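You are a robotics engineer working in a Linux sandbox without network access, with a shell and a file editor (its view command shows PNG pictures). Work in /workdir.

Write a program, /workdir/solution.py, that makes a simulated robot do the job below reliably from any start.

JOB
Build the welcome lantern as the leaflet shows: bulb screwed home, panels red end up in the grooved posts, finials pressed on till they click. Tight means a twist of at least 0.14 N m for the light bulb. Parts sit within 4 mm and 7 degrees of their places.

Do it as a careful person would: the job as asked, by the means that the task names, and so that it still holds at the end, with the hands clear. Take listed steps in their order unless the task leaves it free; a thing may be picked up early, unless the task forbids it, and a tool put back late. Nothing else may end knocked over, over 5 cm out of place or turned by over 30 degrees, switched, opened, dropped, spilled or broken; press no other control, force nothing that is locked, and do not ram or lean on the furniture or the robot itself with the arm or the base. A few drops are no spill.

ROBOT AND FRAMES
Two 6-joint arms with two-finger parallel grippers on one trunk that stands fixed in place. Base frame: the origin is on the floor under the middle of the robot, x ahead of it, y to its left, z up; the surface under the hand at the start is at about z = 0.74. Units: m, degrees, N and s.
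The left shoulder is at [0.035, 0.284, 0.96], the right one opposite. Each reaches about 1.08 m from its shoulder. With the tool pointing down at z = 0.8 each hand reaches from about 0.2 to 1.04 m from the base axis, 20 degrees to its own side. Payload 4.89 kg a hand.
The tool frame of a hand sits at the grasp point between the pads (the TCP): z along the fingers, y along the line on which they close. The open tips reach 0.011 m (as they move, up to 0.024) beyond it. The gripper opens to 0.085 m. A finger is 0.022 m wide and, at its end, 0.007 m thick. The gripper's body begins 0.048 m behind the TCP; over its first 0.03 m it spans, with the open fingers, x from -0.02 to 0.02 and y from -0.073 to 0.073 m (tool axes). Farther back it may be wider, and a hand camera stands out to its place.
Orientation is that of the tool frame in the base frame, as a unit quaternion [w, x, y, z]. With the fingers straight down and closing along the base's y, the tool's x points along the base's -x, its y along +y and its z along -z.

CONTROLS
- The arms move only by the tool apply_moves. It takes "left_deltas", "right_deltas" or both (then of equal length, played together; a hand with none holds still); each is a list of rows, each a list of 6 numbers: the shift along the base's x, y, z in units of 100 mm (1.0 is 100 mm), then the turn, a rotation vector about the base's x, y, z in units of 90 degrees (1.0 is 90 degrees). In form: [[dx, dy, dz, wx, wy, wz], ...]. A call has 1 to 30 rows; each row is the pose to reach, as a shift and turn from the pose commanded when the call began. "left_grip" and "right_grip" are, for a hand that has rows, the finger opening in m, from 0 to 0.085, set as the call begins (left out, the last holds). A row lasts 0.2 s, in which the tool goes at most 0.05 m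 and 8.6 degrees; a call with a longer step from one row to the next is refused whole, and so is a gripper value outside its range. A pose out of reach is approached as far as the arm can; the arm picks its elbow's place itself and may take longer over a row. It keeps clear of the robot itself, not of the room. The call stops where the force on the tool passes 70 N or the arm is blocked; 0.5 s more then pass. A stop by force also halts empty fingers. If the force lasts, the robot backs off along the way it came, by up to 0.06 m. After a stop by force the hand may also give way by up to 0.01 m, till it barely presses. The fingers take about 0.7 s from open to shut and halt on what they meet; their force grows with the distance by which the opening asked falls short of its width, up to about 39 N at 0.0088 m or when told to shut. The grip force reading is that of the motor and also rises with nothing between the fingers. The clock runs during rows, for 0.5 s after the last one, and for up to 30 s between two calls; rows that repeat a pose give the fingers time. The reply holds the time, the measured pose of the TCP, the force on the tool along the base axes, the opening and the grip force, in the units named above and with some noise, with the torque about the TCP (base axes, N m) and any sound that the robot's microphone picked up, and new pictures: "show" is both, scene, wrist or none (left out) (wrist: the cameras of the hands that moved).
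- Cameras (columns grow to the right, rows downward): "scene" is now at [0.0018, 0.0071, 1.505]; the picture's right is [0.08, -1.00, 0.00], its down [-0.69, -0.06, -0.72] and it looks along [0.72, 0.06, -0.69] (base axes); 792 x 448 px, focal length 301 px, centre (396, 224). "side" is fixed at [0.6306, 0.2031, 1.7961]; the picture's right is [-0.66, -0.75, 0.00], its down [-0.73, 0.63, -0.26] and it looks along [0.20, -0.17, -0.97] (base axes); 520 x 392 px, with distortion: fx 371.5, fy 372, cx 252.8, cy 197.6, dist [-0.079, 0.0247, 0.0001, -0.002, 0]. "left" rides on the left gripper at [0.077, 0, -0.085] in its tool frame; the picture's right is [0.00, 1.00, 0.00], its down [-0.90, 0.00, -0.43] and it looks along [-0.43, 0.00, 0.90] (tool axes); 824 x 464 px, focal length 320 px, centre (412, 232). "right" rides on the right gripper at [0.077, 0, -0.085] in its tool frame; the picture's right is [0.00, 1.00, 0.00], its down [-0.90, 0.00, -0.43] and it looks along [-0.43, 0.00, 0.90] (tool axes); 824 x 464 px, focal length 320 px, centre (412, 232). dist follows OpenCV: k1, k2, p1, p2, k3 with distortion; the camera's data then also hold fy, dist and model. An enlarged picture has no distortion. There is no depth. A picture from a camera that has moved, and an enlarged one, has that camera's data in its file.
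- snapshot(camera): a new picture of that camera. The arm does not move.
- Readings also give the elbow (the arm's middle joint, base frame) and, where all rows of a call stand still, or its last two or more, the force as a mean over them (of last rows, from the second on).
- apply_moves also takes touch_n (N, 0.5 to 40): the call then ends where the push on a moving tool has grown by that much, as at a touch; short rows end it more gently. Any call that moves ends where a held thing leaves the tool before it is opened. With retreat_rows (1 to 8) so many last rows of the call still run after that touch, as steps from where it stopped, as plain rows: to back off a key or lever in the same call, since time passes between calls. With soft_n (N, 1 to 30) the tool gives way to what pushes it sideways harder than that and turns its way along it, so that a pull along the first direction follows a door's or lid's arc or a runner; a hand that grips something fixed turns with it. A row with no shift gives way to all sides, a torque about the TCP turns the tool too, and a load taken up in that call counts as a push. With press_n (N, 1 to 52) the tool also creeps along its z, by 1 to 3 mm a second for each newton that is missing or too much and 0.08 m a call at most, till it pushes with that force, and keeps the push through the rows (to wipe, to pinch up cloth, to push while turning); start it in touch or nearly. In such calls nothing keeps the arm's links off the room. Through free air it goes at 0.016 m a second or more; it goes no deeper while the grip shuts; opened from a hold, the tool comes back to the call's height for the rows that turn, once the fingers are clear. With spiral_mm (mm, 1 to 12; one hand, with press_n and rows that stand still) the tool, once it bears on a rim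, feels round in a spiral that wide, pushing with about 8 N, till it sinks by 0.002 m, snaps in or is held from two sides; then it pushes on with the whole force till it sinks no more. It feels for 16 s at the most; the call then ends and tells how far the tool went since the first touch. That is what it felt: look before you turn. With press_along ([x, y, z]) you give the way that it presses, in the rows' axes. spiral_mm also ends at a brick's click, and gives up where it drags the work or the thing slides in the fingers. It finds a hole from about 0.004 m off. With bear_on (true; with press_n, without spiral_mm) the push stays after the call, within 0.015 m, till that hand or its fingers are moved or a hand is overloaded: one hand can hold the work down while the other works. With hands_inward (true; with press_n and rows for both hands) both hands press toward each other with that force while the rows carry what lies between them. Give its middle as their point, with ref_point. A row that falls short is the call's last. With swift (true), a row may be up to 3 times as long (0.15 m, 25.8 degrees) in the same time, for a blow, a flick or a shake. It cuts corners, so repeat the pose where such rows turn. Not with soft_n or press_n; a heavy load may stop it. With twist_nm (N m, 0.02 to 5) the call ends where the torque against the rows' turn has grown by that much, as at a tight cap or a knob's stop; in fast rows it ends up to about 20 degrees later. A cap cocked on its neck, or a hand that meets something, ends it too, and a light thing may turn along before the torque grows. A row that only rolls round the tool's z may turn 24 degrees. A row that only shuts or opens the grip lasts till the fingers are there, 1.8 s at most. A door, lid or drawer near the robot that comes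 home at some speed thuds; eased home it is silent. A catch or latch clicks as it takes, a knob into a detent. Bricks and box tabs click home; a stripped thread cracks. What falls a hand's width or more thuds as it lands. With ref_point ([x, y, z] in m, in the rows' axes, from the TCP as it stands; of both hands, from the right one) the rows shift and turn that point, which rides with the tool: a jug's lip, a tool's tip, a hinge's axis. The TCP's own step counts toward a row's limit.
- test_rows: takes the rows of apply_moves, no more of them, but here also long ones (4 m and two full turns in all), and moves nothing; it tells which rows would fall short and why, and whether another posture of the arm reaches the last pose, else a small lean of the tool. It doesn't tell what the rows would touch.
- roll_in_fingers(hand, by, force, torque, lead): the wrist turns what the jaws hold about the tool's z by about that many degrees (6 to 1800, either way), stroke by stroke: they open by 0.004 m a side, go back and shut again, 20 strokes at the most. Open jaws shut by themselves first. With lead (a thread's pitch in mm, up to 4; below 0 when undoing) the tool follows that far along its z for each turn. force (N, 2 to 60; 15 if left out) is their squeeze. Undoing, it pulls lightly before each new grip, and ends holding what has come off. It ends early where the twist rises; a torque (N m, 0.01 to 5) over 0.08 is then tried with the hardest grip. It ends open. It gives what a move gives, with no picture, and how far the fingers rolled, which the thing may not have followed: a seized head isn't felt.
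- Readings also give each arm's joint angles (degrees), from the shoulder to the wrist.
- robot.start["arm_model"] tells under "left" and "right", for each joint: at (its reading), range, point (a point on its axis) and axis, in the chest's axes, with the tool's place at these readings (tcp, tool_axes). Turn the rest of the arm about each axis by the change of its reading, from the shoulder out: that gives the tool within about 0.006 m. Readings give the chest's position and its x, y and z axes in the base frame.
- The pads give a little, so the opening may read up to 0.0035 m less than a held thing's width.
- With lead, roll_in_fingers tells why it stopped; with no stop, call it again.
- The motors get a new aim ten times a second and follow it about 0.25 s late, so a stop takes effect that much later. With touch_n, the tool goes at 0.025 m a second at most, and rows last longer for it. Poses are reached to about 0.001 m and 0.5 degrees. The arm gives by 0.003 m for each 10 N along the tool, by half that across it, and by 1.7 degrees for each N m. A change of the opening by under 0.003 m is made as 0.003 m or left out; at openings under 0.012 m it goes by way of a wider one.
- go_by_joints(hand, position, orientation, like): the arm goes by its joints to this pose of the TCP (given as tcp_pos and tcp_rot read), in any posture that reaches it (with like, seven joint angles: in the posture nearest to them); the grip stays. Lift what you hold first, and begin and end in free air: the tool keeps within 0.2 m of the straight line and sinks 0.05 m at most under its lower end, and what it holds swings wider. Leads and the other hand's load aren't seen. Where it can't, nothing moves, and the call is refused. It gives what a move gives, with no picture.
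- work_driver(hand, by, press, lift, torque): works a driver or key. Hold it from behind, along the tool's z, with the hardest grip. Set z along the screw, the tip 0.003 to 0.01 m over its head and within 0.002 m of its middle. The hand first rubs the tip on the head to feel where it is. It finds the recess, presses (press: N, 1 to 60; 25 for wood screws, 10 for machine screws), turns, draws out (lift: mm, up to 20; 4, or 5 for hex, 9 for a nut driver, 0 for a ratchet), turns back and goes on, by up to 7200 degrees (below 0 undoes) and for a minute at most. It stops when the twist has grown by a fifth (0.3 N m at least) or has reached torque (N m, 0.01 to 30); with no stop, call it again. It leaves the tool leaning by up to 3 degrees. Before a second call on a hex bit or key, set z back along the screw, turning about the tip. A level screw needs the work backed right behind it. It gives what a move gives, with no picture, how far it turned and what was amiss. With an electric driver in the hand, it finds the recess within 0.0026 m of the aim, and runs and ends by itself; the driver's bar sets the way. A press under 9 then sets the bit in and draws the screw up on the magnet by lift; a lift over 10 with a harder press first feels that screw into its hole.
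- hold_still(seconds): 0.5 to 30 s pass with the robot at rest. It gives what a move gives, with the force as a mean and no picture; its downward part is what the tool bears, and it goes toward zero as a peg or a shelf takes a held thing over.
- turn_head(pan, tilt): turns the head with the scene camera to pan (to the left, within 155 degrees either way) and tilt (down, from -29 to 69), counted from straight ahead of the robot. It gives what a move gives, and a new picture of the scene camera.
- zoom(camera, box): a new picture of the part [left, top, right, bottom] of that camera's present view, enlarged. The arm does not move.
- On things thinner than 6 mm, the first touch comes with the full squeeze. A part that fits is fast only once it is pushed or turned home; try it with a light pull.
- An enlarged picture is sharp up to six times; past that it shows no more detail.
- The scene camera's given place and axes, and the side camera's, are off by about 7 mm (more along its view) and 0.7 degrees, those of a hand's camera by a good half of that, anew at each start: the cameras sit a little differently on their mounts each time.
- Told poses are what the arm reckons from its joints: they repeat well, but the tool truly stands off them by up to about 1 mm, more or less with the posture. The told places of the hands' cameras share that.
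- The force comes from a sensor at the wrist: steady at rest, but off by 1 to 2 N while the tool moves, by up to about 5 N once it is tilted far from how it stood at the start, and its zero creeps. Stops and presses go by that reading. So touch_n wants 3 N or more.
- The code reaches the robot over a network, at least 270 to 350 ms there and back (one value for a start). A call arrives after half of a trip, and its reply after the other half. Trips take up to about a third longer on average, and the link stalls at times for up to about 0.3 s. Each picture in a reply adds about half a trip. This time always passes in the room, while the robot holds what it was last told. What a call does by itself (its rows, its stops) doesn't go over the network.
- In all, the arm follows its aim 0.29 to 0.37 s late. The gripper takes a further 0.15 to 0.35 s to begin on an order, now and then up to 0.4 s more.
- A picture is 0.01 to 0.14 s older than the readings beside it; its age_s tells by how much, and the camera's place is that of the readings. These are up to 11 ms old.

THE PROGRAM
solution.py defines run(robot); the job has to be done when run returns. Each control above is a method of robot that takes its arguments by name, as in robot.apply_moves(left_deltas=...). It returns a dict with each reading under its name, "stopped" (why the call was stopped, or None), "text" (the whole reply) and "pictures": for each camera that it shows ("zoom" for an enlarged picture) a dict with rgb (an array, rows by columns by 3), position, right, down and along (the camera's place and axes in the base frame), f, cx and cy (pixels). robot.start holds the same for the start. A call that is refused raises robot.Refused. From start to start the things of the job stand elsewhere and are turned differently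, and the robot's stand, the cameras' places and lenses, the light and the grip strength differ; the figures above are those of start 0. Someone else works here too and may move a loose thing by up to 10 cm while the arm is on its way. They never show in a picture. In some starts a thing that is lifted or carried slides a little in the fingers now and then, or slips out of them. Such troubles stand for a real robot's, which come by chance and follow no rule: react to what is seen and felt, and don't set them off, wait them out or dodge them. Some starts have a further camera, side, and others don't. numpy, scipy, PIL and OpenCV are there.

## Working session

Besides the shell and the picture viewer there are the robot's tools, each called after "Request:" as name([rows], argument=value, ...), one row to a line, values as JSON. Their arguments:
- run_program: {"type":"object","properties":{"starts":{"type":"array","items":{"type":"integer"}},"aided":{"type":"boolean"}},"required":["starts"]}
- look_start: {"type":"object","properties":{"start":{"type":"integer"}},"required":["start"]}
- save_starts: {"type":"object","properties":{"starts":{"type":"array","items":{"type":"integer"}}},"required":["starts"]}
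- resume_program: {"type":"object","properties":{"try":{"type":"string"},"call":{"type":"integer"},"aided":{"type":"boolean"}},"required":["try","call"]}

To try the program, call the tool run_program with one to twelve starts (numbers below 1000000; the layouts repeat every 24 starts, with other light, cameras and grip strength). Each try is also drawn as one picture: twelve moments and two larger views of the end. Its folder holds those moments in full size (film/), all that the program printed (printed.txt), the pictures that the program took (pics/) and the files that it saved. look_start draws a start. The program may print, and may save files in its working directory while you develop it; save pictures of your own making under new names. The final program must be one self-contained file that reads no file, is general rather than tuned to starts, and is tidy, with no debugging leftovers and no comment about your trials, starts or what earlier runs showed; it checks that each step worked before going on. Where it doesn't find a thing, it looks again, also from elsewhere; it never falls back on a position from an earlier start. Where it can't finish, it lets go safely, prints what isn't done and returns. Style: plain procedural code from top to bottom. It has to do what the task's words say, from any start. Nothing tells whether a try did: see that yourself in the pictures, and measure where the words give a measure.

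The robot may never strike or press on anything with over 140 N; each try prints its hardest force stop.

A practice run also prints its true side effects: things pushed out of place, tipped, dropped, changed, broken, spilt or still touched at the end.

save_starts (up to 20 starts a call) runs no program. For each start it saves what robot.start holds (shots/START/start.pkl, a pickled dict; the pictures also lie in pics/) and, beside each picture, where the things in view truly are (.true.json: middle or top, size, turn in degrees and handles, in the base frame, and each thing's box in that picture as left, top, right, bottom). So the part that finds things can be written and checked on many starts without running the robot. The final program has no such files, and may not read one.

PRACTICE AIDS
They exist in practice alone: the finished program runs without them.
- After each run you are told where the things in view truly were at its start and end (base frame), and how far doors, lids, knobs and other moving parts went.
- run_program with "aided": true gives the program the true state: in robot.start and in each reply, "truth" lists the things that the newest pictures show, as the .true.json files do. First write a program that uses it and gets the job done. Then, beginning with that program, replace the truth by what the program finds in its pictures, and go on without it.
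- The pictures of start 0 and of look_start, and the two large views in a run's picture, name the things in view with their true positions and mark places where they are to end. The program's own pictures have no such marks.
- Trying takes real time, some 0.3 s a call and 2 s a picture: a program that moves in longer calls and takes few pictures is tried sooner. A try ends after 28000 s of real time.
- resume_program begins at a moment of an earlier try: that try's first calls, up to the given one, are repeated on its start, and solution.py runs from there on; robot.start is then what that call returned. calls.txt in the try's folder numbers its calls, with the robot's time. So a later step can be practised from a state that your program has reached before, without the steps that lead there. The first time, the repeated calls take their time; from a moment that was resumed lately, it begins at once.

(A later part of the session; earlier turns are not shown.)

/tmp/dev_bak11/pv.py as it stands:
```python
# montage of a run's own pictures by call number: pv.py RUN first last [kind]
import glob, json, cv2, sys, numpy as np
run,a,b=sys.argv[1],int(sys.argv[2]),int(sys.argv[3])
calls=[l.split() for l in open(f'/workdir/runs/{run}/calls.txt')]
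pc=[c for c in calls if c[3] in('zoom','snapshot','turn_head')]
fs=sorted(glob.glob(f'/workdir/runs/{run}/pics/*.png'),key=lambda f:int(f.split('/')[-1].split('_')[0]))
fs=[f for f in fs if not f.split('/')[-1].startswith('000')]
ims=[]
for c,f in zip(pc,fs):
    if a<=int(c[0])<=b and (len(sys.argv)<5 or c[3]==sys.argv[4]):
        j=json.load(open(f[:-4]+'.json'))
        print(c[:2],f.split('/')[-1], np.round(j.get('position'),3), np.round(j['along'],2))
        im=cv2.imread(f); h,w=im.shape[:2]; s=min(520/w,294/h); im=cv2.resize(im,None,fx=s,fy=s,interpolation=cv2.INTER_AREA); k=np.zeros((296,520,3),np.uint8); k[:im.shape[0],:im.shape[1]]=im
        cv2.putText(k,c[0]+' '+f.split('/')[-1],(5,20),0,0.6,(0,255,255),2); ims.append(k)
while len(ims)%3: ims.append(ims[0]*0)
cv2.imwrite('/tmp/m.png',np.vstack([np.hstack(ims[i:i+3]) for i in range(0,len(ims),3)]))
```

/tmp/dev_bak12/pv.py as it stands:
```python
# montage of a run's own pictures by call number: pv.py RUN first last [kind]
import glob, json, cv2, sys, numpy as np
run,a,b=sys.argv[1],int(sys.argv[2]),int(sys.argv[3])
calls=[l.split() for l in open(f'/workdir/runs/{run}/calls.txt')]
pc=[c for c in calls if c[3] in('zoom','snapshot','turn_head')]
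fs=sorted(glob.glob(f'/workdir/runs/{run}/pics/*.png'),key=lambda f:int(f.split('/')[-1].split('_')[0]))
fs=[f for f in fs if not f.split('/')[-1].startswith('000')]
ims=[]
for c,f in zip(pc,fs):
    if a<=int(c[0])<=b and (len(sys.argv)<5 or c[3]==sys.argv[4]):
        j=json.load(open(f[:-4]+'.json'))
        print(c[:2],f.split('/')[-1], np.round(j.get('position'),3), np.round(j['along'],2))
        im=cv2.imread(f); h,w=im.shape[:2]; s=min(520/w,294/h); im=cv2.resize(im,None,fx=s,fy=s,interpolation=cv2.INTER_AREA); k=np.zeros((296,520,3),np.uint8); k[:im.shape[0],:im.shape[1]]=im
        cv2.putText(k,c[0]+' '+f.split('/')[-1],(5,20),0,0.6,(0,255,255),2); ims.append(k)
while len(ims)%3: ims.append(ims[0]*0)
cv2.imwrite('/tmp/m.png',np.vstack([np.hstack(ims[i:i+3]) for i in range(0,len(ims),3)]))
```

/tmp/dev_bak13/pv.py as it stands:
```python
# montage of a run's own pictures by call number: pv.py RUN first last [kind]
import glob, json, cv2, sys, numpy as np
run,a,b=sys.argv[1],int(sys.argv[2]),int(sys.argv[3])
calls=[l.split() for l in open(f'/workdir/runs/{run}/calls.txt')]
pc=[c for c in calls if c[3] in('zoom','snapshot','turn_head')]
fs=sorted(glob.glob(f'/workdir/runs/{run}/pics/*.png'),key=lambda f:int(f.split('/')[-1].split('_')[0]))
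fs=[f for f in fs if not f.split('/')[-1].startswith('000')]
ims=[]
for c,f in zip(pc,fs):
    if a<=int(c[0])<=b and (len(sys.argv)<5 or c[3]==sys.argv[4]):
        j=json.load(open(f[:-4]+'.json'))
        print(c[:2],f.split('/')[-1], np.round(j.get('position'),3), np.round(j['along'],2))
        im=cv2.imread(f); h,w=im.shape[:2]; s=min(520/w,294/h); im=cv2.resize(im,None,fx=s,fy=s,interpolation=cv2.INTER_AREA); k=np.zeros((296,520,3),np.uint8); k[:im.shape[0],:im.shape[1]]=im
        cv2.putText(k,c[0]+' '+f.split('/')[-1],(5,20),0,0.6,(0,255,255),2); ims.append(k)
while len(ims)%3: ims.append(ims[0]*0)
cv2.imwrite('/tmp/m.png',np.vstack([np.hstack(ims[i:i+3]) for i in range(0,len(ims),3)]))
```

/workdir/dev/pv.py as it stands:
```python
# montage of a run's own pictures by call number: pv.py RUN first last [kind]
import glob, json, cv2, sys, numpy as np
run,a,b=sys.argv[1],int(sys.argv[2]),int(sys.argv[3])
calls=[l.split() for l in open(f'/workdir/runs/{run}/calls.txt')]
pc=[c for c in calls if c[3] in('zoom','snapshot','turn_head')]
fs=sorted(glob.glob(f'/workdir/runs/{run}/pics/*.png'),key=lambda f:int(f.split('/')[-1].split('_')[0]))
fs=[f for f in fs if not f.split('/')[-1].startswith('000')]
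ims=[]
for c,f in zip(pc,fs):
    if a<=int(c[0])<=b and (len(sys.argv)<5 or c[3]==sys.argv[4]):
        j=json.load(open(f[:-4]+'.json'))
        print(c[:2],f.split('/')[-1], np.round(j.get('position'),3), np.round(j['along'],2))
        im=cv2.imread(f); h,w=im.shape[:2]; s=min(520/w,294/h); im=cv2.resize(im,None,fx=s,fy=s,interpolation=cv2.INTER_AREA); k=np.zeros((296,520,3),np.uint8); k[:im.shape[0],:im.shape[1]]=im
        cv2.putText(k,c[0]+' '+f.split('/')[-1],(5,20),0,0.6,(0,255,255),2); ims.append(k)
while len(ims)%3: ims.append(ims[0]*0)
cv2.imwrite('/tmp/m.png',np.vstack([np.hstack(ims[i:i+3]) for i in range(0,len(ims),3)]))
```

View /tmp/m.png

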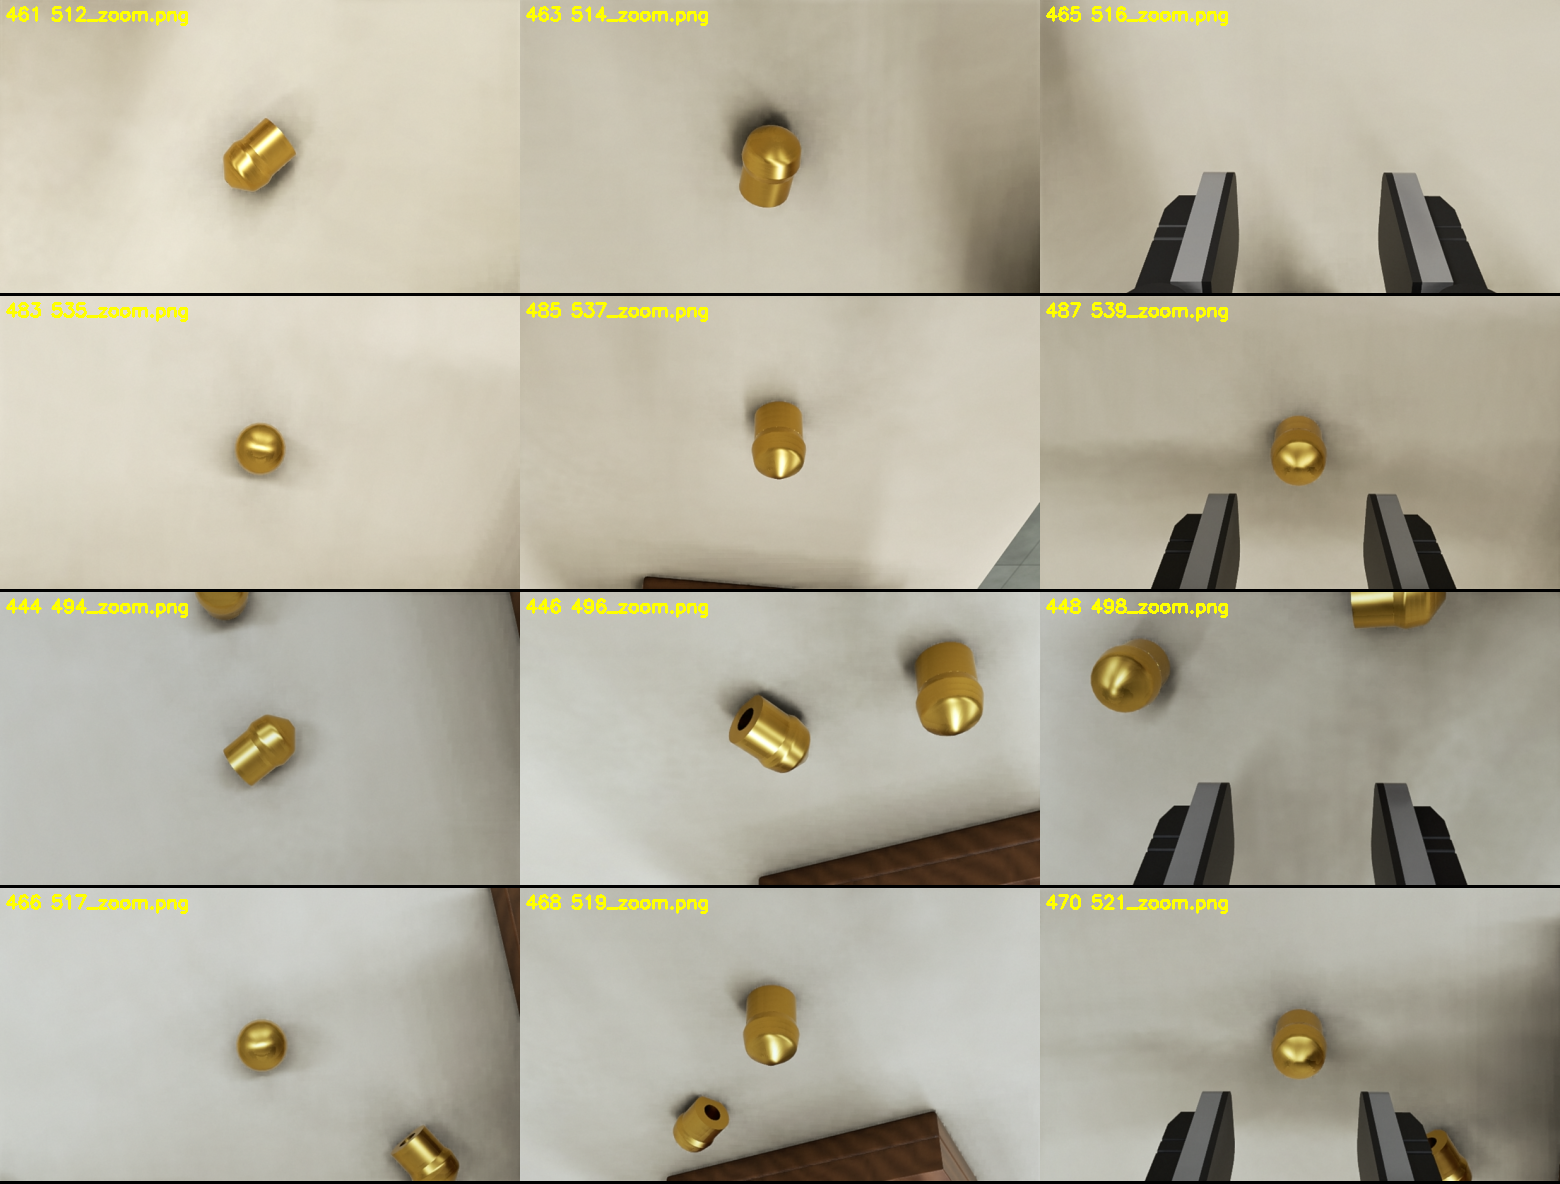

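```bash
cd /workdir && python3 dev/pv.py 073_start288 319 362 zoom; awk '$1>=319 && $1<=470{printf "%s:%s:%s ", $1, $2, substr($4,1,1)}' runs/073_start288/calls.txt
```

```text
['321', '980.2'] 368_zoom.png [0.75  0.097 1.038] [ 0.22  0.03 -0.98]
['323', '986.1'] 370_zoom.png [0.753 0.302 0.939] [ 0.   -0.89 -0.45]
['325', '991.8'] 372_zoom.png [0.754 0.111 0.938] [ 0.05 -0.05 -1.  ]
['337', '1021.1'] 384_zoom.png [ 0.797 -0.209  1.099] [-0.29  0.79 -0.54]
['338', '1021.6'] 385_zoom.png [0.786 0.178 0.874] [-0.6  -0.73 -0.33]
['339', '1022.2'] 386_zoom.png [ 0.797 -0.209  1.099] [-0.29  0.79 -0.54]
['340', '1022.7'] 387_zoom.png [0.786 0.178 0.874] [-0.6  -0.73 -0.33]
['347', '1035.8'] 395_zoom.png [ 0.797 -0.209  1.099] [-0.29  0.79 -0.54]
['348', '1036.3'] 396_zoom.png [0.784 0.178 0.872] [-0.59 -0.74 -0.32]
['349', '1036.9'] 397_zoom.png [ 0.797 -0.209  1.099] [-0.29  0.79 -0.54]
['350', '1037.4'] 398_zoom.png [0.784 0.178 0.872] [-0.59 -0.74 -0.32]
['357', '1050.7'] 405_zoom.png [ 0.797 -0.209  1.099] [-0.29  0.79 -0.54]
['358', '1051.4'] 406_zoom.png [0.783 0.177 0.873] [-0.59 -0.74 -0.33]
['359', '1052.0'] 407_zoom.png [ 0.797 -0.209  1.099] [-0.29  0.79 -0.54]
['360', '1052.5'] 408_zoom.png [0.783 0.177 0.873] [-0.59 -0.74 -0.33]
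319:944.4:a 320:979.8:a 321:980.2:z 322:985.7:a 323:986.1:z 324:991.4:a 325:991.8:z 326:995.4:a 327:997.6:a 328:999.0:a 329:1000.4:a 330:1001.8:a 331:1004.0:a 332:1006.3:a 333:1008.5:a 334:1012.9:a 335:1015.5:a 336:1020.8:a 337:1021.1:z 338:1021.6:z 339:1022.2:z 340:1022.7:z 341:1026.8:a 342:1028.2:a 343:1029.6:a 344:1031.0:a 345:1033.7:a 346:1035.5:a 347:1035.8:z 348:1036.3:z 349:1036.9:z 350:1037.4:z 351:1041.6:a 352:1043.0:a 353:1044.3:a 354:1045.7:a 355:1048.5:a 356:1050.3:a 357:1050.7:z 358:1051.4:z 359:1052.0:z 360:1052.5:z 361:1056.7:a 362:1058.0:a 363:1059.4:a 364:1060.8:a 365:1063.6:a 366:1065.5:a 367:1065.8:z 368:1066.3:z 369:1066.8:z 370:1067.4:z 371:1071.5:a 372:1072.8:a 373:1074.3:a 374:1075.6:a 375:1078.5:a 376:1080.3:a 377:1080.6:z 378:1081.2:z 379:1081.7:z 380:1082.3:z 381:1086.4:a 382:1087.8:a 383:1089.1:a 384:1090.5:a 385:1093.4:a 386:1095.2:a 387:1095.6:z 388:1096.2:z 389:1096.7:z 390:1097.2:z 391:1101.0:a 392:1102.4:a 393:1103.8:a 394:1105.2:a 395:1108.0:a 396:1109.8:a 397:1110.1:z 398:1110.7:z 399:1111.2:z 400:1111.7:z 401:1115.5:a 402:1116.8:a 403:1118.3:a 404:1119.8:a 405:1122.4:a 406:1124.2:a 407:1129.4:a 408:1136.6:a 409:1137.8:a 410:1140.1:a 411:1143.3:a 412:1145.4:a 413:1147.8:a 414:1151.8:a 415:1155.4:a 416:1155.7:s 417:1161.7:a 418:1162.0:s 419:1168.1:a 420:1168.4:s 421:1173.2:a 422:1176.7:a 423:1177.1:s 424:1183.1:a 425:1183.4:s 426:1189.4:a 427:1189.9:s 428:1195.0:a 429:1209.2:a 430:1209.6:z 431:1215.1:a 432:1215.5:z 433:1223.1:a 434:1224.9:a 435:1225.2:z 436:1227.3:a 437:1229.5:a 438:1231.0:a 439:1232.3:a 440:1233.7:a 441:1236.1:a 442:1238.3:a 443:1240.5:a 444:1247.2:a 445:1249.7:a 446:1254.6:a 447:1255.0:z 448:1255.5:z 449:1256.0:z 450:1256.6:z 451:1260.4:a 452:1261.8:a 453:1263.2:a 454:1264.6:a 455:1268.7:a 456:1270.9:a 457:1273.3:a 458:1273.7:z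 459:1274.2:z 460:1280.0:a 461:1283.8:a 462:1284.2:z 463:1291.6:a 464:1291.9:z 465:1296.1:a 466:1296.5:z 467:1298.6:a 468:1300.9:a 469:1302.3:a 470:1303.6:a 
```

View /tmp/m.png

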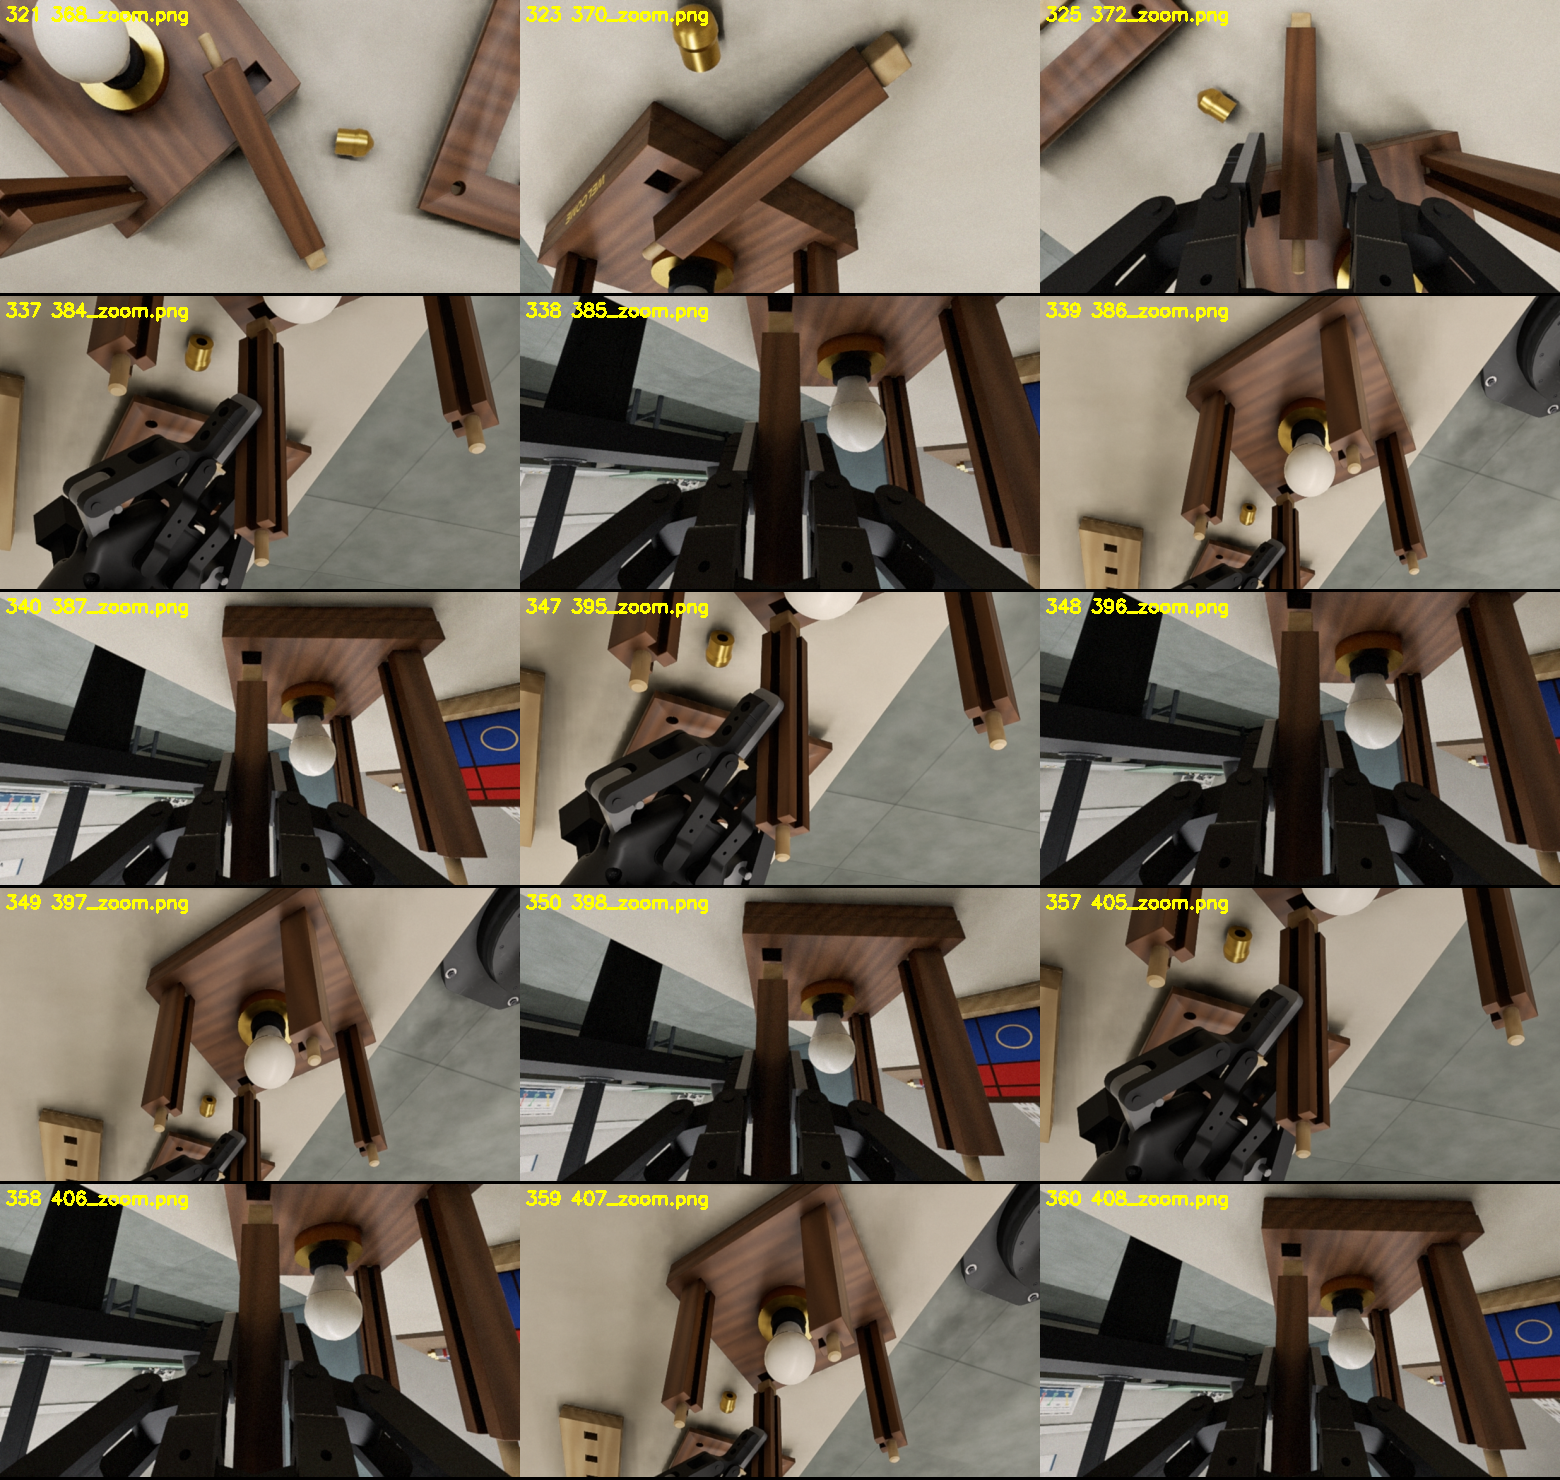

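```bash
cd /workdir && cmp solution.py runs/073_start299/solution.py && cmp solution.py runs/072_start276/solution.py && echo "same file as in runs 072 and 073"; grep -nE '#D|[^.]\blog\(|\bopen\(|pickle|truth|imwrite|imread|RESUME|sleep' solution.py; grep -nE '^(import|from) |print\(' solution.py; python3 dev/lint.py; for d in runs/072_* runs/073_*; do grep -v 'The lantern is built' $d/printed.txt | sed "s|^|${d##*start}: |"; done; grep -l 'The lantern is built' runs/07[23]_*/printed.txt | wc -l
```

```text
same file as in runs 072 and 073
5:import collections
6:import contextlib
7:import functools
8:import itertools
10:import cv2
11:import numpy as np
12:from scipy.optimize import least_squares
13:from scipy.spatial.distance import cdist
14:from scipy.spatial.transform import Rotation
2357:            print(f"{title}: {trouble}")
2363:    print("Not done: " + ", ".join(undone) if undone else "The lantern is built.")
unused top ['run']
Counter({'table': 5, 'clicked': 5, 'table top': 5, 'base was': 3, 'robot': 2, 'held width': 2, 'turn': 2, 'taken from': 2, 'text': 1})
long []
nodoc []
279: post 2: the post slipped out of the fingers
279: post 2: the post is not where it was seen
279: post 3: the post slipped out of the fingers
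281: base: the base is not where it was seen
283: base: the base slipped out of the fingers
286: bulb: the bulb slipped out of the fingers
288: post 4: the post slipped out of the fingers
288: post 4: the post slipped out of the fingers
288: post 4: the post does not go into its place
291: finial 1: the finial is not where it was seen
292: finial 1: the finial is not where it was seen
294: bulb: the fingers did not close on the bulb
299: base: the base is not where it was seen
299: finial 4: the finial slipped out of the fingers
24
```

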